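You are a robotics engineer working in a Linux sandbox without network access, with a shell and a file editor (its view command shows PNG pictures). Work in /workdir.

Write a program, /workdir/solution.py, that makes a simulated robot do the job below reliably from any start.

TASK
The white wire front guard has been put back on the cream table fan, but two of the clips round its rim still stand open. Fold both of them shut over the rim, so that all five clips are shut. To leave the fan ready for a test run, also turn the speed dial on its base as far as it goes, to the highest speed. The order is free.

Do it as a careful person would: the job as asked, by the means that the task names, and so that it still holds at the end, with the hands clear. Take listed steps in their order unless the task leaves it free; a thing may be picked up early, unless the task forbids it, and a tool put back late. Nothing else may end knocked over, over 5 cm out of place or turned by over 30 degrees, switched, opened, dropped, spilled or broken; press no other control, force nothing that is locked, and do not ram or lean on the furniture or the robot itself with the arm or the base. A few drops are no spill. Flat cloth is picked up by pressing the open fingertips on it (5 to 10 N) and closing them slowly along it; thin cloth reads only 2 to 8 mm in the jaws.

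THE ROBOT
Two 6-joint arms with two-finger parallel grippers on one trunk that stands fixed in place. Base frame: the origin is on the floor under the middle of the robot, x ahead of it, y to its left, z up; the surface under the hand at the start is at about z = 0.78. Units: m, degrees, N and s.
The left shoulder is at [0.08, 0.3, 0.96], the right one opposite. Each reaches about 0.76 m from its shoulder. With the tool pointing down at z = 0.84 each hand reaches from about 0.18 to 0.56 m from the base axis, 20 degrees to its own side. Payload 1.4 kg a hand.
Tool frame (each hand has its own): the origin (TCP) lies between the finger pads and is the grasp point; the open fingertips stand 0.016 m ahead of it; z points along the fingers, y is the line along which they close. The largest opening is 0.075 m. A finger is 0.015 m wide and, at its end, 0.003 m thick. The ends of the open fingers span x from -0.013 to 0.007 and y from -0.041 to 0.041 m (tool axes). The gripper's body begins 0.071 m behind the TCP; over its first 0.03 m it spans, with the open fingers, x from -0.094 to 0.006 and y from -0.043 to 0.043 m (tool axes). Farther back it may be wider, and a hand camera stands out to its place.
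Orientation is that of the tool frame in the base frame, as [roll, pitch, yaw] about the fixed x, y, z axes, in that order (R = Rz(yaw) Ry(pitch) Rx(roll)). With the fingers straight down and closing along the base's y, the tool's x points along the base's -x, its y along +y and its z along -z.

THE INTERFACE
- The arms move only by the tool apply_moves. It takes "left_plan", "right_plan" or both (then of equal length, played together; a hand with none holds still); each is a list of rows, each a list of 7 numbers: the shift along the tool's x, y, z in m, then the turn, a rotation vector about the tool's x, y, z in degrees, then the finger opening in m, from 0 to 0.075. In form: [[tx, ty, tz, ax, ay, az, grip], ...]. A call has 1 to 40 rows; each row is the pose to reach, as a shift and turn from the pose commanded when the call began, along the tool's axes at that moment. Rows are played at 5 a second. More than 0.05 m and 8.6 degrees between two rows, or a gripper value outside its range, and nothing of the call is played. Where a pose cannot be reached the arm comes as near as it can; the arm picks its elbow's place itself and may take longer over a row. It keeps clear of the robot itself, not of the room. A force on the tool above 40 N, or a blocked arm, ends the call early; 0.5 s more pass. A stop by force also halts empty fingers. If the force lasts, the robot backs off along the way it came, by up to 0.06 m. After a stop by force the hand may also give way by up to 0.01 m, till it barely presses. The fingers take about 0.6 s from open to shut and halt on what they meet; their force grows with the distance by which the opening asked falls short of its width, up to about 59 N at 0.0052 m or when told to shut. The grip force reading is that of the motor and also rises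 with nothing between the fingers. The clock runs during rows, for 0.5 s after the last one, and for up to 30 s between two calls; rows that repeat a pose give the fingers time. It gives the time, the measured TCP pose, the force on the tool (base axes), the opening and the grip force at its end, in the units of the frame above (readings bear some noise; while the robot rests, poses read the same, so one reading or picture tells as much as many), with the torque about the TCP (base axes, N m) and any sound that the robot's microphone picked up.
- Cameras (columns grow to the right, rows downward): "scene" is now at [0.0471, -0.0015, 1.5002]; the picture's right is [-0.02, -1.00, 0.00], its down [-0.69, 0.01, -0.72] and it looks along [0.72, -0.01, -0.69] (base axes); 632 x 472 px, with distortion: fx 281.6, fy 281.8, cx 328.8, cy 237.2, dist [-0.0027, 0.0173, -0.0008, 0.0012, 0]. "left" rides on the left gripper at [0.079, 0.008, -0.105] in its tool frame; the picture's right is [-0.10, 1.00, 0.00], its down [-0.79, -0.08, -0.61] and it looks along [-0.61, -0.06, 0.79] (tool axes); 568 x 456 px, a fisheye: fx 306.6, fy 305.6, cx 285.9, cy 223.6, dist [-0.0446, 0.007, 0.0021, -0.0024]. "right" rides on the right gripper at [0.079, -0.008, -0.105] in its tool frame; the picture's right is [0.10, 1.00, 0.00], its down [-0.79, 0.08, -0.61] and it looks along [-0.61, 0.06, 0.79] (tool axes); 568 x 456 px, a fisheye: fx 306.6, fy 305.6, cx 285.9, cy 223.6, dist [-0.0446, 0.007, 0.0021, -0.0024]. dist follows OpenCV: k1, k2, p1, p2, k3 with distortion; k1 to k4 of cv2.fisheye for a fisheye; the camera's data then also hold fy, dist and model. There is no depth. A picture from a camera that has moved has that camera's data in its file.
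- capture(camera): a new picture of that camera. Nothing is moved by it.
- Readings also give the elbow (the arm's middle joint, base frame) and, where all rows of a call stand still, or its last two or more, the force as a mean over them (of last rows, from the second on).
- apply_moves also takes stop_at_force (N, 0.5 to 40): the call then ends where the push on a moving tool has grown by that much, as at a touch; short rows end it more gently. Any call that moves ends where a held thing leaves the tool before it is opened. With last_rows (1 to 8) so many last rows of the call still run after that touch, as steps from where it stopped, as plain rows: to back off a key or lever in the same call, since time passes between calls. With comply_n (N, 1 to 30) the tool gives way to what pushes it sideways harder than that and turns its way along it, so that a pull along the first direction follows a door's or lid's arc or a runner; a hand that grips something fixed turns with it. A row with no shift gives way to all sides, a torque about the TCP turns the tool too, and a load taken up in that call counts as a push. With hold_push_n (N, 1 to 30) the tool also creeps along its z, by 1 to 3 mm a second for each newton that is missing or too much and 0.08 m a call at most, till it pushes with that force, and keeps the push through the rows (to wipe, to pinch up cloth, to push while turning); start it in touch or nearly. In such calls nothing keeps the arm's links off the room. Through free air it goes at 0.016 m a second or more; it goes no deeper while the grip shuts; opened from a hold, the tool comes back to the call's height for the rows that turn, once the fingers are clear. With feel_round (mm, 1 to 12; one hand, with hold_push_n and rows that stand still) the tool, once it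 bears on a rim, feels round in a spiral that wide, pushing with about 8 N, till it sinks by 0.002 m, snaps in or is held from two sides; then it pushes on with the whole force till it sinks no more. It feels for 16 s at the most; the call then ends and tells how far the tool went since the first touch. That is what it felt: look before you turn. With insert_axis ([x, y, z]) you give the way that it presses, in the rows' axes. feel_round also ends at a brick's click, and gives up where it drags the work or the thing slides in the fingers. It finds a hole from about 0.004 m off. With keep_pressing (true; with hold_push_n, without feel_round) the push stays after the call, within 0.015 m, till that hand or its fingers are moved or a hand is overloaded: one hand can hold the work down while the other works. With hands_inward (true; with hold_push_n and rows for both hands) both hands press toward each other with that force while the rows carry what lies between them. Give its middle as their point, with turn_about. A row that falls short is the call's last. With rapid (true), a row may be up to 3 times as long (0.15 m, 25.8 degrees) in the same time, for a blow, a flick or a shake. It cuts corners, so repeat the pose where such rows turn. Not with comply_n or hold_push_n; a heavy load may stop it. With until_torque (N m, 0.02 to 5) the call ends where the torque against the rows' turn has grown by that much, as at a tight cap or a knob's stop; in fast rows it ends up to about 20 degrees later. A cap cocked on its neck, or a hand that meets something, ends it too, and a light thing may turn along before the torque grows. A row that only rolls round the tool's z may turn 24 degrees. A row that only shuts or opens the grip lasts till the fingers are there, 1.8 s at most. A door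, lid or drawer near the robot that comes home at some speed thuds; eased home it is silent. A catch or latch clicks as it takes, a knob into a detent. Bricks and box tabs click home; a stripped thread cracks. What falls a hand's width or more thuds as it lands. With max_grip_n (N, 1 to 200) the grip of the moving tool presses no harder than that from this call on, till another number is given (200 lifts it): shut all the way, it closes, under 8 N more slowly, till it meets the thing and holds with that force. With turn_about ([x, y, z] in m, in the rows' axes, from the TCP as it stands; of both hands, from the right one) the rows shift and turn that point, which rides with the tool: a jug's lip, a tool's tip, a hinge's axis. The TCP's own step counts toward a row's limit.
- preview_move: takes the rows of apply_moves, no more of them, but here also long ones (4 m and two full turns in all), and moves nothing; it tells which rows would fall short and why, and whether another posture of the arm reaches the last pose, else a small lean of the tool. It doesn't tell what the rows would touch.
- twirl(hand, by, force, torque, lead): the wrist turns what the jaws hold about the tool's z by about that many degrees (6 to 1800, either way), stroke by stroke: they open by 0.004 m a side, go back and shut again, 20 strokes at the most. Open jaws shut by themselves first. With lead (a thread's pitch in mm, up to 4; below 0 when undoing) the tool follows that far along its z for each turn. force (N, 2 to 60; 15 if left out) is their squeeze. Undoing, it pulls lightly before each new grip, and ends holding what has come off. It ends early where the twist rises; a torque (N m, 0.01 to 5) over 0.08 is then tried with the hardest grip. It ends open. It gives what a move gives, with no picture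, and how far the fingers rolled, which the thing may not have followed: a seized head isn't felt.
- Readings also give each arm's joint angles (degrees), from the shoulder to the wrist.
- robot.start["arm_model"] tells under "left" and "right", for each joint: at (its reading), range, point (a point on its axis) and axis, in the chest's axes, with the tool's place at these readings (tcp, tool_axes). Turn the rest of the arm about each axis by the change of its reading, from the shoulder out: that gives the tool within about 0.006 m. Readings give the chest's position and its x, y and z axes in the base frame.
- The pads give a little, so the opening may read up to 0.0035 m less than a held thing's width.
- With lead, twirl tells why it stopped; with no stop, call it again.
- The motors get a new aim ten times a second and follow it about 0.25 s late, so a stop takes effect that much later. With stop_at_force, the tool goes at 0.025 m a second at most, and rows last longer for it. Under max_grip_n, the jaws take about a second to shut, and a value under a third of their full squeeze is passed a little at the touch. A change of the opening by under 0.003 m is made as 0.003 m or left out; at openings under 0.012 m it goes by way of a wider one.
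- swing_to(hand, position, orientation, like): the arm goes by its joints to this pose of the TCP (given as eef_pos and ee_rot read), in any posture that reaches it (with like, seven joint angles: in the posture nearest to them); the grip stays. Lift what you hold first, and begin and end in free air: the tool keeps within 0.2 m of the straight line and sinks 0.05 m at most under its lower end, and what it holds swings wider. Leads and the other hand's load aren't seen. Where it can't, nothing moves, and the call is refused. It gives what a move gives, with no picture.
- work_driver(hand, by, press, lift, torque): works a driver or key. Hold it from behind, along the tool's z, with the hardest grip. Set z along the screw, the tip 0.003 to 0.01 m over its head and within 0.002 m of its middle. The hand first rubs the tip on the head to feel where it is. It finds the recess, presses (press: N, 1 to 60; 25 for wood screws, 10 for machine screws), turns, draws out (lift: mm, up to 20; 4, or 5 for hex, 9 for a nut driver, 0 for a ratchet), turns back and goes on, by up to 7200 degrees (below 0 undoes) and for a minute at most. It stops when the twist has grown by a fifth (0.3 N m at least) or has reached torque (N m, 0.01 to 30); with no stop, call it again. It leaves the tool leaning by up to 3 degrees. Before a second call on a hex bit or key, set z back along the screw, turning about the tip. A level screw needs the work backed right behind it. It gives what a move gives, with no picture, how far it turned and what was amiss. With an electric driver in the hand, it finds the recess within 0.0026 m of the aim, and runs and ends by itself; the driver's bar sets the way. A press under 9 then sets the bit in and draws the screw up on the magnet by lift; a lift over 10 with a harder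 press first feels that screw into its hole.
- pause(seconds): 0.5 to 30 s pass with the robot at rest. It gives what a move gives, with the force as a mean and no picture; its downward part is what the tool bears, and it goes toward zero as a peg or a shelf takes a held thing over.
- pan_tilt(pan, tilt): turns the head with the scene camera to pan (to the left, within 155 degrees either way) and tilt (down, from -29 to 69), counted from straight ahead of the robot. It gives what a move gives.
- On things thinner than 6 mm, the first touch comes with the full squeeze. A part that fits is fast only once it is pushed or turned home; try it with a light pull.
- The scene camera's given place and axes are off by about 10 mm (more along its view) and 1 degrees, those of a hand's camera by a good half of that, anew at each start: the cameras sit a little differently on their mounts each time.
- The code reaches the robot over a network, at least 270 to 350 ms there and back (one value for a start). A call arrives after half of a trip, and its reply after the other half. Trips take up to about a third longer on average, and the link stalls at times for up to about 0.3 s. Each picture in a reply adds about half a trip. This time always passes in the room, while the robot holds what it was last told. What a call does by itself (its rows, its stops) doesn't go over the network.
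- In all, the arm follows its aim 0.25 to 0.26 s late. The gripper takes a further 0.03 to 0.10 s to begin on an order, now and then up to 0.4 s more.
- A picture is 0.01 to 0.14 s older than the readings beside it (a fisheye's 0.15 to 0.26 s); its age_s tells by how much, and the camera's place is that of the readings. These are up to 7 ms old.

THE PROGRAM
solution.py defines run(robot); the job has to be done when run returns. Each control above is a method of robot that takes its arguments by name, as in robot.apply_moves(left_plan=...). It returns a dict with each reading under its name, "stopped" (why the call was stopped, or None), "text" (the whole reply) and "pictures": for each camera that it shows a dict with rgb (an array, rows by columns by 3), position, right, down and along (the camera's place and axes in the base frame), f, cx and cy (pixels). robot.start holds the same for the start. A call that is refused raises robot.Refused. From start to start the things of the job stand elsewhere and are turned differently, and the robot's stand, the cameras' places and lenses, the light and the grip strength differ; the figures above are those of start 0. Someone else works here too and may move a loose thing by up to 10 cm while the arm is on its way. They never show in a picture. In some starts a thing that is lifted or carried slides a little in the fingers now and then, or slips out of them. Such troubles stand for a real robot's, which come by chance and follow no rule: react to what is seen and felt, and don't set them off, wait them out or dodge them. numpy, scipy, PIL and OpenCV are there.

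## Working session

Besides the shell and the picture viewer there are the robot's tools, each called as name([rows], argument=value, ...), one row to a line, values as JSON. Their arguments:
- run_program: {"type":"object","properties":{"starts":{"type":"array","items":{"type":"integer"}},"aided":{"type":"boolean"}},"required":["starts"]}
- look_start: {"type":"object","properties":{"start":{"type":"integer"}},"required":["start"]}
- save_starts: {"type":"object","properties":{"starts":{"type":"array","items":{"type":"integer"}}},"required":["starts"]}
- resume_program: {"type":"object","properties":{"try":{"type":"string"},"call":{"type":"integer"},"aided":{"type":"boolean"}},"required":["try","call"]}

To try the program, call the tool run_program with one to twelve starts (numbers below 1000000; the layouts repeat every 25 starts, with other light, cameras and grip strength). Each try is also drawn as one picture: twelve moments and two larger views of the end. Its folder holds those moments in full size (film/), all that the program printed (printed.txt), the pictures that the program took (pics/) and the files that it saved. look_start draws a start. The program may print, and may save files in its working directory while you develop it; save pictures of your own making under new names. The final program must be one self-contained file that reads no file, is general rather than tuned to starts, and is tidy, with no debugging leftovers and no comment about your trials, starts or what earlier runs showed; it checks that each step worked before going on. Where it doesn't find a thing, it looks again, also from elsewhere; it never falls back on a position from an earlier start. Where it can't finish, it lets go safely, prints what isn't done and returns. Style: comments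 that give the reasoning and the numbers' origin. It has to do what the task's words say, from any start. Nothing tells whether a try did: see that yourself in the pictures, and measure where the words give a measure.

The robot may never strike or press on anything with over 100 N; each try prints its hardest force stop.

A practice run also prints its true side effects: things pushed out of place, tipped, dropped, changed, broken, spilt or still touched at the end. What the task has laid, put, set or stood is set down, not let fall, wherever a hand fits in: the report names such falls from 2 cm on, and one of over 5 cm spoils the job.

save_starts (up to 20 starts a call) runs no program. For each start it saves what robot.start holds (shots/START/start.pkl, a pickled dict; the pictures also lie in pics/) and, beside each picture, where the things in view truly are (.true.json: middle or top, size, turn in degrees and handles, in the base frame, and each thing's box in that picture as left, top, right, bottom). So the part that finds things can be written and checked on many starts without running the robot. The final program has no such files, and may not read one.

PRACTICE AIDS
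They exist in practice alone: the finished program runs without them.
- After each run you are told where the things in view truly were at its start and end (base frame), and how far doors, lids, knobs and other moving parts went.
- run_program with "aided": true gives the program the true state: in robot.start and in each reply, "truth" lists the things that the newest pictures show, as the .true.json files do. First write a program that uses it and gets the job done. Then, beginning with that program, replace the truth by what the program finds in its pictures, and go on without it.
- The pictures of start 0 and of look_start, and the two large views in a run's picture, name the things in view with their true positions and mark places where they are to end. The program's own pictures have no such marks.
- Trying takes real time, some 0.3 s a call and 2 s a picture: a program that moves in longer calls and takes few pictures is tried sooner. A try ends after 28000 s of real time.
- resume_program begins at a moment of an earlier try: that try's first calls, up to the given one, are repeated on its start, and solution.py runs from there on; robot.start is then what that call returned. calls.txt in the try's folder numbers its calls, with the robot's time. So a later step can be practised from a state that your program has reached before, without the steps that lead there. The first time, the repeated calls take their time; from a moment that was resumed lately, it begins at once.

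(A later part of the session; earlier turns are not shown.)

run_program(starts=[15,16,17,18,19])

```text
start 15: the program ran to its end; ended at 255 s after 158 calls; force stops 0; side effects: none; picture: runs/018_start15/film.png
truly, at the start (base frame, m): second table fan guard clip middle [0.586, 0.169, 1.125], turned to 100.0 degrees (shut 0.0, open 100.0); fifth table fan guard clip middle [0.586, -0.169, 1.125], turned to 100.0 degrees (shut 0.0, open 100.0); table fan speed dial middle [0.665, 0.0, 0.825], turned to 0.0 degrees (shut 0.0, open 120.0); second pedestal fan guard clip middle [0.617, 0.357, 0.84], turned to 100.0 degrees (shut 0.0, open 100.0); third table fan guard clip middle [0.599, 0.104, 0.927], turned to 0.0 degrees (shut 0.0, open 100.0); fourth table fan guard clip middle [0.599, -0.104, 0.927], turned to 0.0 degrees (shut 0.0, open 100.0); soap paste tin middle [0.757, -0.32, 0.79], turned 0.0 degrees; table fan front guard middle [0.561, 0.0, 1.07], turned -90.0 degrees; spares drawer middle [0.544, 0.037, 0.647], slid to 0.0 (shut 0.0, open 0.36); table fan rotor nut middle [0.581, 0.0, 1.07], turned -90.0 degrees; table fan rotor middle [0.621, -0.015, 1.059], turned -90.0 degrees; table fan guard screw middle [0.666, 0.0, 1.014], turned -90.0 degrees; table fan rear guard middle [0.631, 0.0, 1.07], turned -90.0 degrees; third pedestal fan guard clip middle [0.657, 0.637, 0.84], turned to 100.0 degrees (shut 0.0, open 100.0)
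truly, at the end (base frame, m): second table fan guard clip middle [0.599, 0.168, 1.124], turned to 0.0 degrees (shut 0.0, open 100.0); fifth table fan guard clip middle [0.598, -0.168, 1.124], turned to 0.0 degrees (shut 0.0, open 100.0); table fan speed dial middle [0.665, 0.0, 0.825], turned to 120.0 degrees (shut 0.0, open 120.0); third table fan guard clip middle [0.599, 0.104, 0.927], turned to 0.0 degrees (shut 0.0, open 100.0); fourth table fan guard clip middle [0.599, -0.103, 0.927], turned to 0.0 degrees (shut 0.0, open 100.0); second pedestal fan guard clip middle [0.617, 0.357, 0.84], turned to 100.0 degrees (shut 0.0, open 100.0); table fan front guard middle [0.561, 0.001, 1.07], turned -90.0 degrees; table fan rotor nut middle [0.581, 0.0, 1.07], turned -90.0 degrees; table fan rotor middle [0.621, -0.015, 1.059], turned -90.0 degrees; table fan rear guard middle [0.631, 0.0, 1.07], turned -90.0 degrees; table fan guard screw middle [0.666, 0.0, 1.014], turned -90.0 degrees; spares drawer middle [0.544, 0.037, 0.647], slid to 0.0 (shut 0.0, open 0.36)
truly, parts that move: second table fan guard clip turns from 0 (shut) to 100 (open) degrees: 100 at the start, -0 to 100 on the way, 0 at the end; fifth table fan guard clip turns from 0 (shut) to 100 (open) degrees: 100 at the start, 0 to 100 on the way, 0 at the end; table fan speed dial turns from 0 (shut) to 120 (open) degrees: 0 at the start, 0 to 120 on the way, 120 at the end; second pedestal fan guard clip turns from 0 (shut) to 100 (open) degrees: 100 at the start, 100 to 100 on the way, 100 at the end; third table fan guard clip turns from 0 (shut) to 100 (open) degrees: 0 at the start, 0 to 0 on the way, 0 at the end; fourth table fan guard clip turns from 0 (shut) to 100 (open) degrees: 0 at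 the start, 0 to 0 on the way, 0 at the end; spares drawer slides from 0 (shut) to 360 (open) mm: 0 at the start, 0 to 0 on the way, 0 at the end; third pedestal fan guard clip turns from 0 (shut) to 100 (open) degrees: 100 at the start, 100 to 100 on the way, 100 at the end
Both clips are shut and the dial is at its stop.

start 16: the program ran to its end; ended at 258 s after 161 calls; force stops 0; side effects: none; picture: runs/018_start16/film.png
truly, at the start (base frame, m): second table fan guard clip middle [0.636, 0.119, 1.125], turned to 100.0 degrees (shut 0.0, open 100.0); table fan speed dial middle [0.715, -0.05, 0.825], turned to 0.0 degrees (shut 0.0, open 120.0); soap paste tin middle [0.609, -0.37, 0.79], turned 0.0 degrees; second pedestal fan guard clip middle [0.667, 0.307, 0.84], turned to 100.0 degrees (shut 0.0, open 100.0); fourth table fan guard clip middle [0.649, -0.154, 0.927], turned to 0.0 degrees (shut 0.0, open 100.0); third table fan guard clip middle [0.649, 0.054, 0.927], turned to 0.0 degrees (shut 0.0, open 100.0); table fan front guard middle [0.611, -0.05, 1.07], turned -90.0 degrees; table fan rotor nut middle [0.631, -0.05, 1.07], turned -90.0 degrees; table fan rotor middle [0.671, -0.065, 1.059], turned -90.0 degrees; spares drawer middle [0.594, -0.013, 0.647], slid to 0.0 (shut 0.0, open 0.36); table fan guard screw middle [0.716, -0.05, 1.014], turned -90.0 degrees; third pedestal fan guard clip middle [0.707, 0.587, 0.84], turned to 100.0 degrees (shut 0.0, open 100.0); table fan rear guard middle [0.681, -0.05, 1.07], turned -90.0 degrees
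truly, at the end (base frame, m): second table fan guard clip middle [0.649, 0.118, 1.125], turned to 0.3 degrees (shut 0.0, open 100.0); table fan speed dial middle [0.715, -0.05, 0.825], turned to 120.0 degrees (shut 0.0, open 120.0); fourth table fan guard clip middle [0.649, -0.154, 0.927], turned to 0.0 degrees (shut 0.0, open 100.0); soap paste tin middle [0.609, -0.37, 0.79], turned 0.0 degrees; second pedestal fan guard clip middle [0.667, 0.307, 0.84], turned to 100.0 degrees (shut 0.0, open 100.0); table fan front guard middle [0.611, -0.05, 1.07], turned -90.0 degrees; third table fan guard clip middle [0.649, 0.054, 0.927], turned to 0.0 degrees (shut 0.0, open 100.0); table fan rotor nut middle [0.631, -0.05, 1.07], turned -90.0 degrees; table fan rotor middle [0.671, -0.065, 1.059], turned -90.0 degrees; table fan rear guard middle [0.681, -0.05, 1.07], turned -90.0 degrees; table fan guard screw middle [0.716, -0.05, 1.014], turned -90.0 degrees
truly, parts that move: second table fan guard clip turns from 0 (shut) to 100 (open) degrees: 100 at the start, 0.3 to 100 on the way, 0.3 at the end; table fan speed dial turns from 0 (shut) to 120 (open) degrees: 0 at the start, 0 to 120 on the way, 120 at the end; second pedestal fan guard clip turns from 0 (shut) to 100 (open) degrees: 100 at the start, 100 to 100 on the way, 100 at the end; fourth table fan guard clip turns from 0 (shut) to 100 (open) degrees: 0 at the start, 0 to 0 on the way, 0 at the end; third table fan guard clip turns from 0 (shut) to 100 (open) degrees: 0 at the start, 0 to 0 on the way, 0 at the end; spares drawer slides from 0 (shut) to 360 (open) mm: 0 at the start, 0 to 0 on the way, 0 at the end; third pedestal fan guard clip turns from 0 (shut) to 100 (open) degrees: 100 at the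 start, 100 to 100 on the way, 100 at the end; table fan motor turns from 0 (shut) to 42 (open) degrees: 0 at the start, 0 to 0 on the way, -0 at the end
Both clips are shut and the dial is at its stop.

start 17: the program ran to its end; ended at 239 s after 156 calls; force stops 0; side effects: none; picture: runs/018_start17/film.png
truly, at the start (base frame, m): second table fan guard clip middle [0.586, 0.169, 1.125], turned to 100.0 degrees (shut 0.0, open 100.0); fifth table fan guard clip middle [0.586, -0.169, 1.125], turned to 100.0 degrees (shut 0.0, open 100.0); table fan speed dial middle [0.665, 0.0, 0.825], turned to 0.0 degrees (shut 0.0, open 120.0); second pedestal fan guard clip middle [0.617, 0.357, 0.84], turned to 100.0 degrees (shut 0.0, open 100.0); third table fan guard clip middle [0.599, 0.104, 0.927], turned to 0.0 degrees (shut 0.0, open 100.0); soap paste tin middle [0.66, -0.358, 0.79], turned 0.0 degrees; fourth table fan guard clip middle [0.599, -0.104, 0.927], turned to 0.0 degrees (shut 0.0, open 100.0); table fan front guard middle [0.561, 0.0, 1.07], turned -90.0 degrees; spares drawer middle [0.544, 0.037, 0.647], slid to 0.0 (shut 0.0, open 0.36); table fan rotor nut middle [0.581, 0.0, 1.07], turned -90.0 degrees; table fan rotor middle [0.621, -0.015, 1.059], turned -90.0 degrees; table fan guard screw middle [0.666, 0.0, 1.014], turned -90.0 degrees; table fan rear guard middle [0.631, 0.0, 1.07], turned -90.0 degrees; third pedestal fan guard clip middle [0.657, 0.637, 0.84], turned to 100.0 degrees (shut 0.0, open 100.0)
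truly, at the end (base frame, m): second table fan guard clip middle [0.6, 0.169, 1.124], turned to -0.0 degrees (shut 0.0, open 100.0); fifth table fan guard clip middle [0.598, -0.167, 1.124], turned to -0.0 degrees (shut 0.0, open 100.0); table fan speed dial middle [0.665, 0.0, 0.825], turned to 120.0 degrees (shut 0.0, open 120.0); fourth table fan guard clip middle [0.598, -0.103, 0.927], turned to 0.0 degrees (shut 0.0, open 100.0); third table fan guard clip middle [0.599, 0.105, 0.927], turned to 0.0 degrees (shut 0.0, open 100.0); second pedestal fan guard clip middle [0.617, 0.357, 0.84], turned to 100.0 degrees (shut 0.0, open 100.0); table fan front guard middle [0.561, 0.001, 1.07], turned -90.0 degrees; table fan rotor nut middle [0.581, 0.001, 1.07], turned -90.0 degrees; soap paste tin middle [0.66, -0.358, 0.79], turned 0.0 degrees; table fan rotor middle [0.621, -0.015, 1.059], turned -90.0 degrees; table fan guard screw middle [0.666, 0.057, 1.07], turned -90.0 degrees; table fan rear guard middle [0.631, 0.001, 1.07], turned -90.0 degrees; table fan guard screw middle [0.666, 0.001, 1.014], turned -90.0 degrees; spares drawer middle [0.544, 0.037, 0.647], slid to 0.0 (shut 0.0, open 0.36)
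truly, parts that move: second table fan guard clip turns from 0 (shut) to 100 (open) degrees: 100 at the start, -0 to 100 on the way, -0 at the end; fifth table fan guard clip turns from 0 (shut) to 100 (open) degrees: 100 at the start, -0 to 100 on the way, -0 at the end; table fan speed dial turns from 0 (shut) to 120 (open) degrees: 0 at the start, 0 to 120 on the way, 120 at the end; second pedestal fan guard clip turns from 0 (shut) to 100 (open) degrees: 100 at the start, 100 to 100 on the way, 100 at the end; third table fan guard clip turns from 0 (shut) to 100 (open) degrees: 0 at the start, 0 to 0 on the way, 0 at the end; fourth table fan guard clip turns from 0 (shut) to 100 (open) degrees: 0 at the start, 0 to 0 on the way, 0 at the end; spares drawer slides from 0 (shut) to 360 (open) mm: 0 at the start, 0 to 0 on the way, 0 at the end; third pedestal fan guard clip turns from 0 (shut) to 100 (open) degrees: 100 at the start, 100 to 100 on the way, 100 at the end
Both clips are shut and the dial is at its stop.

start 18: the program ran to its end; ended at 247 s after 154 calls; force stops 0; side effects: none; picture: runs/018_start18/film.png
truly, at the start (base frame, m): second table fan guard clip middle [0.636, 0.219, 1.125], turned to 100.0 degrees (shut 0.0, open 100.0); fifth table fan guard clip middle [0.636, -0.119, 1.125], turned to 100.0 degrees (shut 0.0, open 100.0); table fan speed dial middle [0.715, 0.05, 0.825], turned to 0.0 degrees (shut 0.0, open 120.0); soap paste tin middle [0.556, -0.27, 0.79], turned 0.0 degrees; second pedestal fan guard clip middle [0.667, 0.407, 0.84], turned to 100.0 degrees (shut 0.0, open 100.0); third table fan guard clip middle [0.649, 0.154, 0.927], turned to 0.0 degrees (shut 0.0, open 100.0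); fourth table fan guard clip middle [0.649, -0.054, 0.927], turned to 0.0 degrees (shut 0.0, open 100.0); table fan front guard middle [0.611, 0.05, 1.07], turned -90.0 degrees; spares drawer middle [0.594, 0.087, 0.647], slid to 0.0 (shut 0.0, open 0.36); table fan rotor nut middle [0.631, 0.05, 1.07], turned -90.0 degrees; table fan guard screw middle [0.716, 0.106, 1.07], turned -90.0 degrees; table fan rotor middle [0.671, 0.035, 1.059], turned -90.0 degrees; table fan guard screw middle [0.716, 0.05, 1.014], turned -90.0 degrees; table fan rear guard middle [0.681, 0.05, 1.07], turned -90.0 degrees
truly, at the end (base frame, m): second table fan guard clip middle [0.65, 0.218, 1.124], turned to 0.0 degrees (shut 0.0, open 100.0); fifth table fan guard clip middle [0.65, -0.118, 1.124], turned to 0.0 degrees (shut 0.0, open 100.0); table fan speed dial middle [0.716, 0.051, 0.825], turned to 119.9 degrees (shut 0.0, open 120.0); soap paste tin middle [0.556, -0.27, 0.79], turned 0.0 degrees; third table fan guard clip middle [0.65, 0.154, 0.927], turned to 0.0 degrees (shut 0.0, open 100.0); table fan front guard middle [0.612, 0.05, 1.07], turned -90.0 degrees; fourth table fan guard clip middle [0.65, -0.054, 0.927], turned to 0.0 degrees (shut 0.0, open 100.0); table fan rotor nut middle [0.632, 0.05, 1.07], turned -90.0 degrees; second pedestal fan guard clip middle [0.667, 0.407, 0.84], turned to 100.0 degrees (shut 0.0, open 100.0); table fan rotor middle [0.672, 0.035, 1.059], turned -90.0 degrees; table fan rear guard middle [0.682, 0.05, 1.07], turned -90.0 degrees; table fan guard screw middle [0.717, 0.05, 1.014], turned -90.0 degrees; spares drawer middle [0.594, 0.087, 0.647], slid to 0.0 (shut 0.0, open 0.36)
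truly, parts that move: second table fan guard clip turns from 0 (shut) to 100 (open) degrees: 100 at the start, 0 to 100 on the way, 0 at the end; fifth table fan guard clip turns from 0 (shut) to 100 (open) degrees: 100 at the start, 0 to 100 on the way, 0 at the end; table fan speed dial turns from 0 (shut) to 120 (open) degrees: 0 at the start, 0 to 120 on the way, 119.9 at the end; second pedestal fan guard clip turns from 0 (shut) to 100 (open) degrees: 100 at the start, 100 to 100 on the way, 100 at the end; third table fan guard clip turns from 0 (shut) to 100 (open) degrees: 0 at the start, 0 to 0 on the way, 0 at the end; fourth table fan guard clip turns from 0 (shut) to 100 (open) degrees: 0 at the start, 0 to 0 on the way, 0 at the end; spares drawer slides from 0 (shut) to 360 (open) mm: 0 at the start, 0 to 0 on the way, 0 at the end; table fan motor turns from 0 (shut) to 42 (open) degrees: 0 at the start, 0 to 0.2 on the way, 0.2 at the end
Both clips are shut and the dial is at its stop.

start 19: the program ran to its end; ended at 259 s after 162 calls; force stops 0; side effects: none; picture: runs/018_start19/film.png
truly, at the start (base frame, m): second table fan guard clip middle [0.536, 0.219, 1.125], turned to 100.0 degrees (shut 0.0, open 100.0); fifth table fan guard clip middle [0.536, -0.119, 1.125], turned to 100.0 degrees (shut 0.0, open 100.0); table fan speed dial middle [0.615, 0.05, 0.825], turned to 0.0 degrees (shut 0.0, open 120.0); third table fan guard clip middle [0.549, 0.154, 0.927], turned to 0.0 degrees (shut 0.0, open 100.0); soap paste tin middle [0.61, -0.204, 0.79], turned 0.0 degrees; fourth table fan guard clip middle [0.549, -0.054, 0.927], turned to 0.0 degrees (shut 0.0, open 100.0); table fan front guard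 middle [0.511, 0.05, 1.07], turned -90.0 degrees; spares drawer middle [0.494, 0.087, 0.647], slid to 0.0 (shut 0.0, open 0.36); table fan rotor nut middle [0.531, 0.05, 1.07], turned -90.0 degrees; table fan guard screw middle [0.616, 0.106, 1.07], turned -90.0 degrees; table fan guard screw middle [0.616, 0.05, 1.014], turned -90.0 degrees; table fan rotor middle [0.571, 0.035, 1.059], turned -90.0 degrees; table fan rear guard middle [0.581, 0.05, 1.07], turned -90.0 degrees; table fan middle [0.695, 0.05, 0.894], turned 0.0 degrees; table fan guard screw middle [0.616, 0.05, 1.126], turned -90.0 degrees; table fan motor middle [0.683, 0.05, 1.063], turned to 0.0 degrees (shut 0.0, open 42.0)
truly, at the end (base frame, m): second table fan guard clip middle [0.55, 0.219, 1.124], turned to -0.0 degrees (shut 0.0, open 100.0); fifth table fan guard clip middle [0.548, -0.117, 1.124], turned to -0.0 degrees (shut 0.0, open 100.0); table fan speed dial middle [0.615, 0.05, 0.825], turned to 120.0 degrees (shut 0.0, open 120.0); third table fan guard clip middle [0.549, 0.155, 0.927], turned to 0.0 degrees (shut 0.0, open 100.0); table fan front guard middle [0.511, 0.051, 1.07], turned -90.0 degrees; fourth table fan guard clip middle [0.548, -0.053, 0.927], turned to 0.0 degrees (shut 0.0, open 100.0); second pedestal fan guard clip middle [0.567, 0.407, 0.84], turned to 100.0 degrees (shut 0.0, open 100.0); table fan rotor nut middle [0.531, 0.051, 1.07], turned -90.0 degrees; soap paste tin middle [0.61, -0.204, 0.79], turned 0.0 degrees; table fan rotor middle [0.571, 0.035, 1.059], turned -90.0 degrees; table fan rear guard middle [0.581, 0.051, 1.07], turned -90.0 degrees; table fan guard screw middle [0.616, 0.051, 1.014], turned -90.0 degrees; table fan guard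 screw middle [0.616, 0.051, 1.126], turned -90.0 degrees; spares drawer middle [0.494, 0.087, 0.647], slid to 0.0 (shut 0.0, open 0.36); first table fan guard clip middle [0.549, 0.051, 1.247], turned to -0.0 degrees (shut 0.0, open 100.0); table fan motor middle [0.683, 0.05, 1.063], turned to -0.3 degrees (shut 0.0, open 42.0)
truly, parts that move: second table fan guard clip turns from 0 (shut) to 100 (open) degrees: 100 at the start, -0 to 100 on the way, -0 at the end; fifth table fan guard clip turns from 0 (shut) to 100 (open) degrees: 100 at the start, -0 to 100 on the way, -0 at the end; table fan speed dial turns from 0 (shut) to 120 (open) degrees: 0 at the start, 0 to 120 on the way, 120 at the end; third table fan guard clip turns from 0 (shut) to 100 (open) degrees: 0 at the start, 0 to 0 on the way, 0 at the end; fourth table fan guard clip turns from 0 (shut) to 100 (open) degrees: 0 at the start, 0 to 0 on the way, 0 at the end; spares drawer slides from 0 (shut) to 360 (open) mm: 0 at the start, 0 to 0 on the way, 0 at the end; table fan motor turns from 0 (shut) to 42 (open) degrees: 0 at the start, -0.3 to 0.2 on the way, -0.3 at the end; first table fan guard clip turns from 0 (shut) to 100 (open) degrees: -0 at the start, -0 to -0 on the way, -0 at the end
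Both clips are shut and the dial is at its stop.
```

```bash
cd /workdir && ls runs/018_start16 runs/018_start16/pics | head -80 | tr '\n' ' '; echo; grep -n -i "click" runs/018_start16/calls.txt | cut -c1-200 | head; sed -n 1,3p runs/018_start16/calls.txt | cut -c1-200
```

```text
runs/018_start16: calls.txt film film.png pics printed.txt solution.py  runs/018_start16/pics: 000_left.json 000_left.png 000_right.json 000_right.png 000_scene.json 000_scene.png 002_left.json 002_left.png 007_right.json 007_right.png 011_scene.json 011_scene.png 015_left.json 015_left.png 017_left.json 017_left.png 020_left.json 020_left.png 022_left.json 022_left.png 025_left.json 025_left.png 027_left.json 027_left.png 030_left.json 030_left.png 047_left.json 047_left.png 050_scene.json 050_scene.png 054_right.json 054_right.png 056_right.json 056_right.png 059_right.json 059_right.png 061_right.json 061_right.png 064_right.json 064_right.png 066_right.json 066_right.png 069_right.json 069_right.png 097_right.json 097_right.png 099_right.json 099_right.png 102_right.json 102_right.png 104_right.json 104_right.png 107_right.json 107_right.png 109_right.json 109_right.png 126_right.json 126_right.png 128_scene.json 128_scene.png 131_right.json 131_right.png 134_right.json 134_right.png 136_right.json 136_right.png 138_right.json 138_right.png 141_right.json 141_right.png 155_right.json 
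1 1.2 s pause
2 1.6 s capture
3 4.4 s swing_to
```

run_program(starts=[20,21,22,23,24])

```text
start 20: the program ran to its end; ended at 298 s after 184 calls; force stops 0; side effects: none; picture: runs/019_start20/film.png
truly, at the start (base frame, m): second table fan guard clip middle [0.586, 0.119, 1.125], turned to 100.0 degrees (shut 0.0, open 100.0); fifth table fan guard clip middle [0.586, -0.219, 1.125], turned to 100.0 degrees (shut 0.0, open 100.0); table fan speed dial middle [0.665, -0.05, 0.825], turned to 0.0 degrees (shut 0.0, open 120.0); second pedestal fan guard clip middle [0.617, 0.307, 0.84], turned to 100.0 degrees (shut 0.0, open 100.0); fourth table fan guard clip middle [0.599, -0.154, 0.927], turned to 0.0 degrees (shut 0.0, open 100.0); third table fan guard clip middle [0.599, 0.054, 0.927], turned to 0.0 degrees (shut 0.0, open 100.0); table fan front guard middle [0.561, -0.05, 1.07], turned -90.0 degrees; table fan rotor nut middle [0.581, -0.05, 1.07], turned -90.0 degrees; table fan rotor middle [0.621, -0.065, 1.059], turned -90.0 degrees; table fan guard screw middle [0.666, -0.05, 1.014], turned -90.0 degrees; third pedestal fan guard clip middle [0.657, 0.587, 0.84], turned to 100.0 degrees (shut 0.0, open 100.0); table fan rear guard middle [0.631, -0.05, 1.07], turned -90.0 degrees; spares drawer middle [0.544, -0.013, 0.647], slid to 0.0 (shut 0.0, open 0.36); pedestal fan guard screw middle [0.616, 0.662, 0.793], turned 0.0 degrees; table fan middle [0.745, -0.05, 0.894], turned 0.0 degrees
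truly, at the end (base frame, m): second table fan guard clip middle [0.625, 0.138, 1.124], turned to 0.1 degrees (shut 0.0, open 100.0); fifth table fan guard clip middle [0.58, -0.195, 1.124], turned to 0.0 degrees (shut 0.0, open 100.0); table fan speed dial middle [0.667, -0.05, 0.825], turned to 120.0 degrees (shut 0.0, open 120.0); fourth table fan guard clip middle [0.588, -0.131, 0.927], turned to 0.0 degrees (shut 0.0, open 100.0); second pedestal fan guard clip middle [0.617, 0.307, 0.84], turned to 100.0 degrees (shut 0.0, open 100.0); third table fan guard clip middle [0.616, 0.075, 0.927], turned to 0.0 degrees (shut 0.0, open 100.0); table fan front guard middle [0.565, -0.023, 1.07], turned -98.0 degrees; table fan rotor nut middle [0.585, -0.026, 1.07], turned -98.0 degrees; table fan rotor middle [0.623, -0.046, 1.059], turned -98.0 degrees; table fan rear guard middle [0.634, -0.032, 1.07], turned -98.0 degrees; table fan guard screw middle [0.669, -0.037, 1.014], turned -98.0 degrees; table fan guard screw middle [0.669, -0.037, 1.126], turned -98.0 degrees
truly, parts that move: second table fan guard clip turns from 0 (shut) to 100 (open) degrees: 100 at the start, 0.1 to 100 on the way, 0.1 at the end; fifth table fan guard clip turns from 0 (shut) to 100 (open) degrees: 100 at the start, -0 to 100 on the way, 0 at the end; table fan speed dial turns from 0 (shut) to 120 (open) degrees: 0 at the start, 0 to 120 on the way, 120 at the end; second pedestal fan guard clip turns from 0 (shut) to 100 (open) degrees: 100 at the start, 100 to 100 on the way, 100 at the end; fourth table fan guard clip turns from 0 (shut) to 100 (open) degrees: 0 at the start, 0 to 0 on the way, 0 at the end; third table fan guard clip turns from 0 (shut) to 100 (open) degrees: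 0 at the start, 0 to 0 on the way, 0 at the end; third pedestal fan guard clip turns from 0 (shut) to 100 (open) degrees: 100 at the start, 100 to 100 on the way, 100 at the end; spares drawer slides from 0 (shut) to 360 (open) mm: 0 at the start, 0 to 0 on the way, 0 at the end
Backing off: the left camera doesn't show the fan where it was
Both clips are shut and the dial is at its stop.

start 21: the program ran to its end; ended at 249 s after 160 calls; force stops 0; side effects: none; picture: runs/019_start21/film.png
truly, at the start (base frame, m): second table fan guard clip middle [0.536, 0.169, 1.125], turned to 100.0 degrees (shut 0.0, open 100.0); fifth table fan guard clip middle [0.536, -0.169, 1.125], turned to 100.0 degrees (shut 0.0, open 100.0); table fan speed dial middle [0.615, 0.0, 0.825], turned to 0.0 degrees (shut 0.0, open 120.0); second pedestal fan guard clip middle [0.567, 0.357, 0.84], turned to 100.0 degrees (shut 0.0, open 100.0); third table fan guard clip middle [0.549, 0.104, 0.927], turned to 0.0 degrees (shut 0.0, open 100.0); fourth table fan guard clip middle [0.549, -0.104, 0.927], turned to 0.0 degrees (shut 0.0, open 100.0); soap paste tin middle [0.715, -0.32, 0.79], turned 0.0 degrees; table fan front guard middle [0.511, 0.0, 1.07], turned -90.0 degrees; table fan guard screw middle [0.616, 0.056, 1.07], turned -90.0 degrees; table fan rotor nut middle [0.531, 0.0, 1.07], turned -90.0 degrees; table fan guard screw middle [0.616, 0.0, 1.014], turned -90.0 degrees; table fan rotor middle [0.571, -0.015, 1.059], turned -90.0 degrees; table fan rear guard middle [0.581, 0.0, 1.07], turned -90.0 degrees; third pedestal fan guard clip middle [0.607, 0.637, 0.84], turned to 100.0 degrees (shut 0.0, open 100.0); pedestal fan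 rotor middle [0.773, 0.495, 0.812], turned -174.0 degrees; pedestal fan front guard middle [0.78, 0.47, 0.815], turned 10.0 degrees
truly, at the end (base frame, m): second table fan guard clip middle [0.547, 0.166, 1.124], turned to 0.0 degrees (shut 0.0, open 100.0); fifth table fan guard clip middle [0.551, -0.17, 1.124], turned to -0.0 degrees (shut 0.0, open 100.0); table fan speed dial middle [0.615, 0.0, 0.825], turned to 120.0 degrees (shut 0.0, open 120.0); fourth table fan guard clip middle [0.55, -0.106, 0.927], turned to 0.0 degrees (shut 0.0, open 100.0); third table fan guard clip middle [0.548, 0.102, 0.927], turned to 0.0 degrees (shut 0.0, open 100.0); second pedestal fan guard clip middle [0.567, 0.357, 0.84], turned to 100.0 degrees (shut 0.0, open 100.0); table fan front guard middle [0.511, -0.002, 1.07], turned -89.0 degrees; table fan rotor nut middle [0.531, -0.002, 1.07], turned -89.0 degrees; table fan rotor middle [0.572, -0.017, 1.059], turned -89.0 degrees; table fan rear guard middle [0.581, -0.001, 1.07], turned -89.0 degrees; table fan guard screw middle [0.616, -0.001, 1.014], turned -89.0 degrees; table fan guard screw middle [0.616, -0.001, 1.126], turned -89.0 degrees; spares drawer middle [0.494, 0.037, 0.647], slid to 0.0 (shut 0.0, open 0.36); soap paste tin middle [0.715, -0.32, 0.79], turned 0.0 degrees; first table fan guard clip middle [0.549, -0.002, 1.247], turned to -0.0 degrees (shut 0.0, open 100.0)
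truly, parts that move: second table fan guard clip turns from 0 (shut) to 100 (open) degrees: 100 at the start, 0 to 100 on the way, 0 at the end; fifth table fan guard clip turns from 0 (shut) to 100 (open) degrees: 100 at the start, -0 to 100 on the way, -0 at the end; table fan speed dial turns from 0 (shut) to 120 (open) degrees: 0 at the start, 0 to 120 on the way, 120 at the end; second pedestal fan guard clip turns from 0 (shut) to 100 (open) degrees: 100 at the start, 100 to 100 on the way, 100 at the end; third table fan guard clip turns from 0 (shut) to 100 (open) degrees: 0 at the start, 0 to 0 on the way, 0 at the end; fourth table fan guard clip turns from 0 (shut) to 100 (open) degrees: 0 at the start, 0 to 0 on the way, 0 at the end; third pedestal fan guard clip turns from 0 (shut) to 100 (open) degrees: 100 at the start, 100 to 100 on the way, 100 at the end; first table fan guard clip turns from 0 (shut) to 100 (open) degrees: -0 at the start, -0 to -0 on the way, -0 at the end
Both clips are shut and the dial is at its stop.

start 22: the program ran to its end; ended at 247 s after 159 calls; force stops 0; side effects: none; picture: runs/019_start22/film.png
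truly, at the start (base frame, m): second table fan guard clip middle [0.586, 0.169, 1.125], turned to 100.0 degrees (shut 0.0, open 100.0); fifth table fan guard clip middle [0.586, -0.169, 1.125], turned to 100.0 degrees (shut 0.0, open 100.0); table fan speed dial middle [0.665, 0.0, 0.825], turned to 0.0 degrees (shut 0.0, open 120.0); soap paste tin middle [0.576, -0.32, 0.79], turned 0.0 degrees; second pedestal fan guard clip middle [0.617, 0.357, 0.84], turned to 100.0 degrees (shut 0.0, open 100.0); fourth table fan guard clip middle [0.599, -0.104, 0.927], turned to 0.0 degrees (shut 0.0, open 100.0); third table fan guard clip middle [0.599, 0.104, 0.927], turned to 0.0 degrees (shut 0.0, open 100.0); table fan front guard middle [0.561, 0.0, 1.07], turned -90.0 degrees; spares drawer middle [0.544, 0.037, 0.647], slid to 0.0 (shut 0.0, open 0.36); table fan rotor nut middle [0.581, 0.0, 1.07], turned -90.0 degrees; table fan guard screw middle [0.666, 0.056, 1.07], turned -90.0 degrees; table fan rotor middle [0.621, -0.015, 1.059], turned -90.0 degrees; table fan guard screw middle [0.666, 0.0, 1.014], turned -90.0 degrees; table fan rear guard middle [0.631, 0.0, 1.07], turned -90.0 degrees; third pedestal fan guard clip middle [0.657, 0.637, 0.84], turned to 100.0 degrees (shut 0.0, open 100.0)
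truly, at the end (base frame, m): second table fan guard clip middle [0.599, 0.168, 1.124], turned to -0.0 degrees (shut 0.0, open 100.0); fifth table fan guard clip middle [0.599, -0.168, 1.124], turned to -0.0 degrees (shut 0.0, open 100.0); table fan speed dial middle [0.665, 0.0, 0.825], turned to 120.0 degrees (shut 0.0, open 120.0); soap paste tin middle [0.576, -0.32, 0.79], turned 0.0 degrees; third table fan guard clip middle [0.599, 0.104, 0.927], turned to 0.0 degrees (shut 0.0, open 100.0); fourth table fan guard clip middle [0.599, -0.104, 0.927], turned to 0.0 degrees (shut 0.0, open 100.0); second pedestal fan guard clip middle [0.617, 0.357, 0.84], turned to 100.0 degrees (shut 0.0, open 100.0); table fan front guard middle [0.561, 0.0, 1.07], turned -90.0 degrees; table fan rotor nut middle [0.581, 0.0, 1.07], turned -90.0 degrees; table fan rotor middle [0.621, -0.016, 1.059], turned -90.0 degrees; table fan guard screw middle [0.666, 0.056, 1.07], turned -90.0 degrees; table fan rear guard middle [0.631, 0.0, 1.07], turned -90.0 degrees; table fan guard screw middle [0.666, 0.0, 1.014], turned -90.0 degrees; spares drawer middle [0.544, 0.037, 0.647], slid to 0.0 (shut 0.0, open 0.36); table fan guard screw middle [0.666, 0.0, 1.126], turned -90.0 degrees
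truly, parts that move: second table fan guard clip turns from 0 (shut) to 100 (open) degrees: 100 at the start, -0 to 100 on the way, -0 at the end; fifth table fan guard clip turns from 0 (shut) to 100 (open) degrees: 100 at the start, -0 to 100 on the way, -0 at the end; table fan speed dial turns from 0 (shut) to 120 (open) degrees: 0 at the start, 0 to 120 on the way, 120 at the end; second pedestal fan guard clip turns from 0 (shut) to 100 (open) degrees: 100 at the start, 100 to 100 on the way, 100 at the end; fourth table fan guard clip turns from 0 (shut) to 100 (open) degrees: 0 at the start, 0 to 0 on the way, 0 at the end; third table fan guard clip turns from 0 (shut) to 100 (open) degrees: 0 at the start, 0 to 0 on the way, 0 at the end; spares drawer slides from 0 (shut) to 360 (open) mm: 0 at the start, 0 to 0 on the way, 0 at the end; third pedestal fan guard clip turns from 0 (shut) to 100 (open) degrees: 100 at the start, 100 to 100 on the way, 100 at the end
Both clips are shut and the dial is at its stop.

start 23: the program ran to its end; ended at 250 s after 158 calls; force stops 0; side effects: none; picture: runs/019_start23/film.png
truly, at the start (base frame, m): second table fan guard clip middle [0.636, 0.219, 1.125], turned to 100.0 degrees (shut 0.0, open 100.0); fifth table fan guard clip middle [0.636, -0.119, 1.125], turned to 100.0 degrees (shut 0.0, open 100.0); table fan speed dial middle [0.715, 0.05, 0.825], turned to 0.0 degrees (shut 0.0, open 120.0); third table fan guard clip middle [0.649, 0.154, 0.927], turned to 0.0 degrees (shut 0.0, open 100.0); second pedestal fan guard clip middle [0.667, 0.407, 0.84], turned to 100.0 degrees (shut 0.0, open 100.0); soap paste tin middle [0.71, -0.177, 0.79], turned 0.0 degrees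; fourth table fan guard clip middle [0.649, -0.054, 0.927], turned to 0.0 degrees (shut 0.0, open 100.0); table fan front guard middle [0.611, 0.05, 1.07], turned -90.0 degrees; spares drawer middle [0.594, 0.087, 0.647], slid to 0.0 (shut 0.0, open 0.36); table fan rotor nut middle [0.631, 0.05, 1.07], turned -90.0 degrees; table fan rotor middle [0.671, 0.035, 1.059], turned -90.0 degrees; table fan guard screw middle [0.716, 0.106, 1.07], turned -90.0 degrees; table fan guard screw middle [0.716, 0.05, 1.014], turned -90.0 degrees; table fan rear guard middle [0.681, 0.05, 1.07], turned -90.0 degrees
truly, at the end (base frame, m): second table fan guard clip middle [0.649, 0.218, 1.124], turned to 0.1 degrees (shut 0.0, open 100.0); fifth table fan guard clip middle [0.649, -0.118, 1.124], turned to -0.0 degrees (shut 0.0, open 100.0); table fan speed dial middle [0.715, 0.05, 0.825], turned to 119.9 degrees (shut 0.0, open 120.0); third table fan guard clip middle [0.649, 0.154, 0.927], turned to 0.0 degrees (shut 0.0, open 100.0); table fan front guard middle [0.611, 0.05, 1.07], turned -90.0 degrees; fourth table fan guard clip middle [0.649, -0.054, 0.927], turned to 0.0 degrees (shut 0.0, open 100.0); table fan rotor nut middle [0.631, 0.05, 1.07], turned -90.0 degrees; second pedestal fan guard clip middle [0.667, 0.407, 0.84], turned to 100.0 degrees (shut 0.0, open 100.0); table fan rotor middle [0.672, 0.035, 1.059], turned -90.0 degrees; soap paste tin middle [0.71, -0.177, 0.79], turned 0.0 degrees; table fan rear guard middle [0.681, 0.05, 1.07], turned -90.0 degrees; table fan guard screw middle [0.716, 0.05, 1.014], turned -90.0 degrees; spares drawer middle [0.594, 0.087, 0.647], slid to 0.0 (shut 0.0, open 0.36)
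truly, parts that move: second table fan guard clip turns from 0 (shut) to 100 (open) degrees: 100 at the start, 0.1 to 100 on the way, 0.1 at the end; fifth table fan guard clip turns from 0 (shut) to 100 (open) degrees: 100 at the start, -0 to 100 on the way, -0 at the end; table fan speed dial turns from 0 (shut) to 120 (open) degrees: 0 at the start, 0 to 120 on the way, 119.9 at the end; third table fan guard clip turns from 0 (shut) to 100 (open) degrees: 0 at the start, 0 to 0 on the way, 0 at the end; second pedestal fan guard clip turns from 0 (shut) to 100 (open) degrees: 100 at the start, 100 to 100 on the way, 100 at the end; fourth table fan guard clip turns from 0 (shut) to 100 (open) degrees: 0 at the start, 0 to 0 on the way, 0 at the end; spares drawer slides from 0 (shut) to 360 (open) mm: 0 at the start, 0 to 0 on the way, 0 at the end; table fan motor turns from 0 (shut) to 42 (open) degrees: 0 at the start, 0 to 0 on the way, 0 at the end
Both clips are shut and the dial is at its stop.

start 24: the program ran to its end; ended at 240 s after 153 calls; force stops 0; side effects: none; picture: runs/019_start24/film.png
truly, at the start (base frame, m): second table fan guard clip middle [0.586, 0.169, 1.125], turned to 100.0 degrees (shut 0.0, open 100.0); fifth table fan guard clip middle [0.586, -0.169, 1.125], turned to 100.0 degrees (shut 0.0, open 100.0); table fan speed dial middle [0.665, 0.0, 0.825], turned to 0.0 degrees (shut 0.0, open 120.0); soap paste tin middle [0.468, -0.32, 0.79], turned 0.0 degrees; second pedestal fan guard clip middle [0.617, 0.357, 0.84], turned to 100.0 degrees (shut 0.0, open 100.0); third table fan guard clip middle [0.599, 0.104, 0.927], turned to 0.0 degrees (shut 0.0, open 100.0); fourth table fan guard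 clip middle [0.599, -0.104, 0.927], turned to 0.0 degrees (shut 0.0, open 100.0); table fan front guard middle [0.561, 0.0, 1.07], turned -90.0 degrees; spares drawer middle [0.544, 0.037, 0.647], slid to 0.0 (shut 0.0, open 0.36); table fan rotor nut middle [0.581, 0.0, 1.07], turned -90.0 degrees; table fan guard screw middle [0.666, 0.056, 1.07], turned -90.0 degrees; table fan rotor middle [0.621, -0.015, 1.059], turned -90.0 degrees; table fan guard screw middle [0.666, 0.0, 1.014], turned -90.0 degrees; table fan rear guard middle [0.631, 0.0, 1.07], turned -90.0 degrees; third pedestal fan guard clip middle [0.657, 0.637, 0.84], turned to 100.0 degrees (shut 0.0, open 100.0)
truly, at the end (base frame, m): second table fan guard clip middle [0.599, 0.168, 1.124], turned to -0.0 degrees (shut 0.0, open 100.0); fifth table fan guard clip middle [0.599, -0.168, 1.124], turned to -0.0 degrees (shut 0.0, open 100.0); table fan speed dial middle [0.665, 0.0, 0.825], turned to 120.0 degrees (shut 0.0, open 120.0); soap paste tin middle [0.468, -0.32, 0.79], turned 0.0 degrees; fourth table fan guard clip middle [0.599, -0.104, 0.927], turned to 0.0 degrees (shut 0.0, open 100.0); third table fan guard clip middle [0.599, 0.104, 0.927], turned to 0.0 degrees (shut 0.0, open 100.0); second pedestal fan guard clip middle [0.617, 0.357, 0.84], turned to 100.0 degrees (shut 0.0, open 100.0); table fan front guard middle [0.561, 0.0, 1.07], turned -90.0 degrees; table fan rotor nut middle [0.581, 0.0, 1.07], turned -90.0 degrees; table fan rotor middle [0.621, -0.016, 1.059], turned -90.0 degrees; table fan rear guard middle [0.631, 0.0, 1.07], turned -90.0 degrees; table fan guard screw middle [0.666, 0.0, 1.014], turned -90.0 degrees; spares drawer middle [0.544, 0.037,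 0.647], slid to 0.0 (shut 0.0, open 0.36)
truly, parts that move: second table fan guard clip turns from 0 (shut) to 100 (open) degrees: 100 at the start, -0 to 100 on the way, -0 at the end; fifth table fan guard clip turns from 0 (shut) to 100 (open) degrees: 100 at the start, -0 to 100 on the way, -0 at the end; table fan speed dial turns from 0 (shut) to 120 (open) degrees: 0 at the start, 0 to 120 on the way, 120 at the end; second pedestal fan guard clip turns from 0 (shut) to 100 (open) degrees: 100 at the start, 100 to 100 on the way, 100 at the end; third table fan guard clip turns from 0 (shut) to 100 (open) degrees: 0 at the start, 0 to 0 on the way, 0 at the end; fourth table fan guard clip turns from 0 (shut) to 100 (open) degrees: 0 at the start, 0 to 0 on the way, 0 at the end; spares drawer slides from 0 (shut) to 360 (open) mm: 0 at the start, 0 to 0 on the way, 0 at the end; third pedestal fan guard clip turns from 0 (shut) to 100 (open) degrees: 100 at the start, 100 to 100 on the way, 100 at the end
Both clips are shut and the dial is at its stop.
```

```bash
cd /workdir; cmp main.py solution.py && echo same; ls runs/018_start16/pics/*.png | xargs -n1 basename | tr '\n' ' '; echo; echo; ls runs/019_start20/pics/*.png | xargs -n1 basename | tr '\n' ' '; echo; cat runs/019_start20/calls.txt | awk '{printf "%s:%s:%s  ",$1,$2,$4}'; echo; cat runs/019_start20/pics/000_scene.json | head -40; cat mont.py
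```

```text
same
000_left.png 000_right.png 000_scene.png 002_left.png 007_right.png 011_scene.png 015_left.png 017_left.png 020_left.png 022_left.png 025_left.png 027_left.png 030_left.png 047_left.png 050_scene.png 054_right.png 056_right.png 059_right.png 061_right.png 064_right.png 066_right.png 069_right.png 097_right.png 099_right.png 102_right.png 104_right.png 107_right.png 109_right.png 126_right.png 128_scene.png 131_right.png 134_right.png 136_right.png 138_right.png 141_right.png 155_right.png 158_right.png 163_scene.png 166_left.png 168_left.png 171_left.png 173_left.png 175_left.png 185_left.png 187_left.png 

000_left.png 000_right.png 000_scene.png 002_left.png 007_right.png 011_scene.png 015_left.png 017_left.png 020_left.png 022_left.png 025_left.png 027_left.png 030_left.png 046_left.png 049_scene.png 053_right.png 055_right.png 058_right.png 060_right.png 063_right.png 065_right.png 068_right.png 086_right.png 089_right.png 091_right.png 094_right.png 096_right.png 098_right.png 116_right.png 119_scene.png 122_right.png 125_right.png 127_right.png 129_right.png 132_right.png 144_right.png 146_right.png 152_scene.png 155_left.png 157_left.png 160_left.png 162_left.png 164_left.png 181_left.png 187_scene.png 190_left.png 192_left.png 195_left.png 197_left.png 199_left.png 211_left.png 213_left.png 
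1:1.2:pause  2:1.6:capture  3:4.4:swing_to  4:6.2:apply_moves  5:7.5:pause  6:7.9:capture  7:10.7:swing_to  8:12.5:apply_moves  9:12.9:capture  10:18.4:swing_to  11:19.7:apply_moves  12:20.0:capture  13:22.9:apply_moves  14:23.2:capture  15:26.8:apply_moves  16:27.2:capture  17:30.5:apply_moves  18:30.8:capture  19:33.7:apply_moves  20:34.1:capture  21:37.0:apply_moves  22:37.4:capture  23:40.2:apply_moves  24:40.5:capture  25:43.3:apply_moves  26:44.5:apply_moves  27:45.8:apply_moves  28:47.1:apply_moves  29:48.4:apply_moves  30:49.8:apply_moves  31:51.0:apply_moves  32:52.7:apply_moves  33:54.3:apply_moves  34:56.0:apply_moves  35:57.6:apply_moves  36:59.5:apply_moves  37:59.9:capture  38:63.2:swing_to  39:63.6:capture  40:68.8:swing_to  41:70.0:apply_moves  42:70.5:capture  43:73.3:apply_moves  44:73.6:capture  45:77.1:apply_moves  46:77.5:capture  47:80.5:apply_moves  48:80.9:capture  49:83.8:apply_moves  50:84.2:capture  51:87.0:apply_moves  52:87.3:capture  53:90.2:apply_moves  54:90.5:capture  55:93.4:apply_moves  56:94.7:apply_moves  57:96.0:apply_moves  58:97.3:apply_moves  59:98.5:apply_moves  60:99.8:apply_moves  61:101.2:apply_moves  62:102.4:apply_moves  63:103.7:apply_moves  64:105.5:apply_moves  65:107.0:apply_moves  66:108.7:apply_moves  67:110.2:apply_moves  68:112.1:apply_moves  69:112.5:capture  70:115.9:apply_moves  71:116.3:capture  72:119.0:apply_moves  73:119.5:capture  74:122.5:apply_moves  75:122.8:capture  76:125.8:apply_moves  77:126.1:capture  78:128.8:apply_moves  79:129.2:capture  80:131.7:apply_moves  81:133.0:apply_moves  82:134.3:apply_moves  83:135.6:apply_moves  84:136.9:apply_moves  85:138.2:apply_moves  86:139.5:apply_moves  87:140.8:apply_moves  88:142.2:apply_moves  89:143.8:apply_moves  90:145.3:apply_moves  91:147.0:apply_moves  92:148.6:apply_moves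  93:150.5:apply_moves  94:150.9:capture  95:154.0:swing_to  96:154.4:capture  97:159.3:swing_to  98:160.6:apply_moves  99:161.0:capture  100:164.6:apply_moves  101:164.9:capture  102:167.8:apply_moves  103:168.4:capture  104:171.3:apply_moves  105:171.6:capture  106:174.3:apply_moves  107:174.7:capture  108:177.3:apply_moves  109:178.6:apply_moves  110:179.8:apply_moves  111:181.1:apply_moves  112:182.3:apply_moves  113:183.6:apply_moves  114:184.9:apply_moves  115:186.2:apply_moves  116:187.7:apply_moves  117:189.7:apply_moves  118:190.1:capture  119:193.1:apply_moves  120:193.5:capture  121:196.1:apply_moves  122:197.3:apply_moves  123:199.6:apply_moves  124:201.2:swing_to  125:201.5:capture  126:206.4:swing_to  127:207.7:apply_moves  128:208.1:capture  129:211.9:apply_moves  130:212.3:capture  131:215.0:apply_moves  132:215.3:capture  133:218.3:apply_moves  134:218.7:capture  135:221.5:apply_moves  136:221.9:capture  137:224.7:apply_moves  138:226.0:apply_moves  139:227.3:apply_moves  140:228.6:apply_moves  141:229.9:apply_moves  142:231.2:apply_moves  143:232.4:apply_moves  144:233.8:apply_moves  145:235.0:apply_moves  146:236.3:apply_moves  147:237.6:apply_moves  148:238.9:apply_moves  149:240.5:apply_moves  150:242.5:apply_moves  151:242.9:capture  152:245.4:apply_moves  153:246.7:apply_moves  154:249.0:apply_moves  155:250.6:swing_to  156:250.9:capture  157:255.9:swing_to  158:257.2:apply_moves  159:257.6:capture  160:261.5:apply_moves  161:261.9:capture  162:264.7:apply_moves  163:265.1:capture  164:268.0:apply_moves  165:268.3:capture  166:271.2:apply_moves  167:271.6:capture  168:274.4:apply_moves  169:275.6:apply_moves  170:276.9:apply_moves  171:278.2:apply_moves  172:279.5:apply_moves  173:280.7:apply_moves  174:282.0:apply_moves  175:283.3:apply_moves  176:284.7:apply_moves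  177:286.6:apply_moves  178:287.1:capture  179:290.1:apply_moves  180:290.5:capture  181:293.1:apply_moves  182:294.4:apply_moves  183:296.7:apply_moves  184:298.2:swing_to  
{"position": [0.0405, 0.001, 1.4903], "right": [0.0116, -0.9999, 0.0], "down": [-0.768, -0.0089, -0.6404], "along": [0.6403, 0.0074, -0.7681], "f": 271.2, "cx": 328.8, "cy": 237.2, "fy": 271.5, "dist": [-0.0027, 0.0173, -0.0008, 0.0012, 0], "model": "radial", "age_s": 0.045}import sys,pickle,numpy as np,cv2
from PIL import Image
def mont(ims,out,cols=3,scale=1.0):
    h=max(i.shape[0] for i in ims); w=max(i.shape[1] for i in ims)
    ims=[np.pad(i,((0,h-i.shape[0]),(0,w-i.shape[1]),(0,0))) for i in ims]
    while len(ims)%cols: ims.append(np.zeros_like(ims[0]))
    g=np.vstack([np.hstack(ims[i:i+cols]) for i in range(0,len(ims),cols)])
    if scale!=1: g=cv2.resize(g,None,fx=scale,fy=scale,interpolation=cv2.INTER_CUBIC if scale>1 else cv2.INTER_AREA)
    Image.fromarray(g).save(out)
if __name__=='__main__':
    L=pickle.load(open(sys.argv[1]+'/log.pkl','rb'))
    idx=[int(i) for i in sys.argv[2].split(',')] if sys.argv[2]!='all' else range(len(L))
    ims=[]
    for i in idx:
        im=L[i]['pic']['rgb'].copy(); cv2.putText(im,f"{i} {L[i]['cam']} {L[i]['tag']}",(5,20),0,0.6,(255,255,0),2); ims.append(im)
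    mont(ims,'v/m.png',int(sys.argv[3]) if len(sys.argv)>3 else 3,float(sys.argv[4]) if len(sys.argv)>4 else 1)
def crop(im,x,y,r,k=0,size=400):
    x=int(round(x));y=int(round(y))
    im=np.pad(im,((r,r),(r,r),(0,0)))[y:y+2*r,x:x+2*r]
    return np.ascontiguousarray(np.rot90(cv2.resize(im,(size,size),interpolation=cv2.INTER_CUBIC),k))
```

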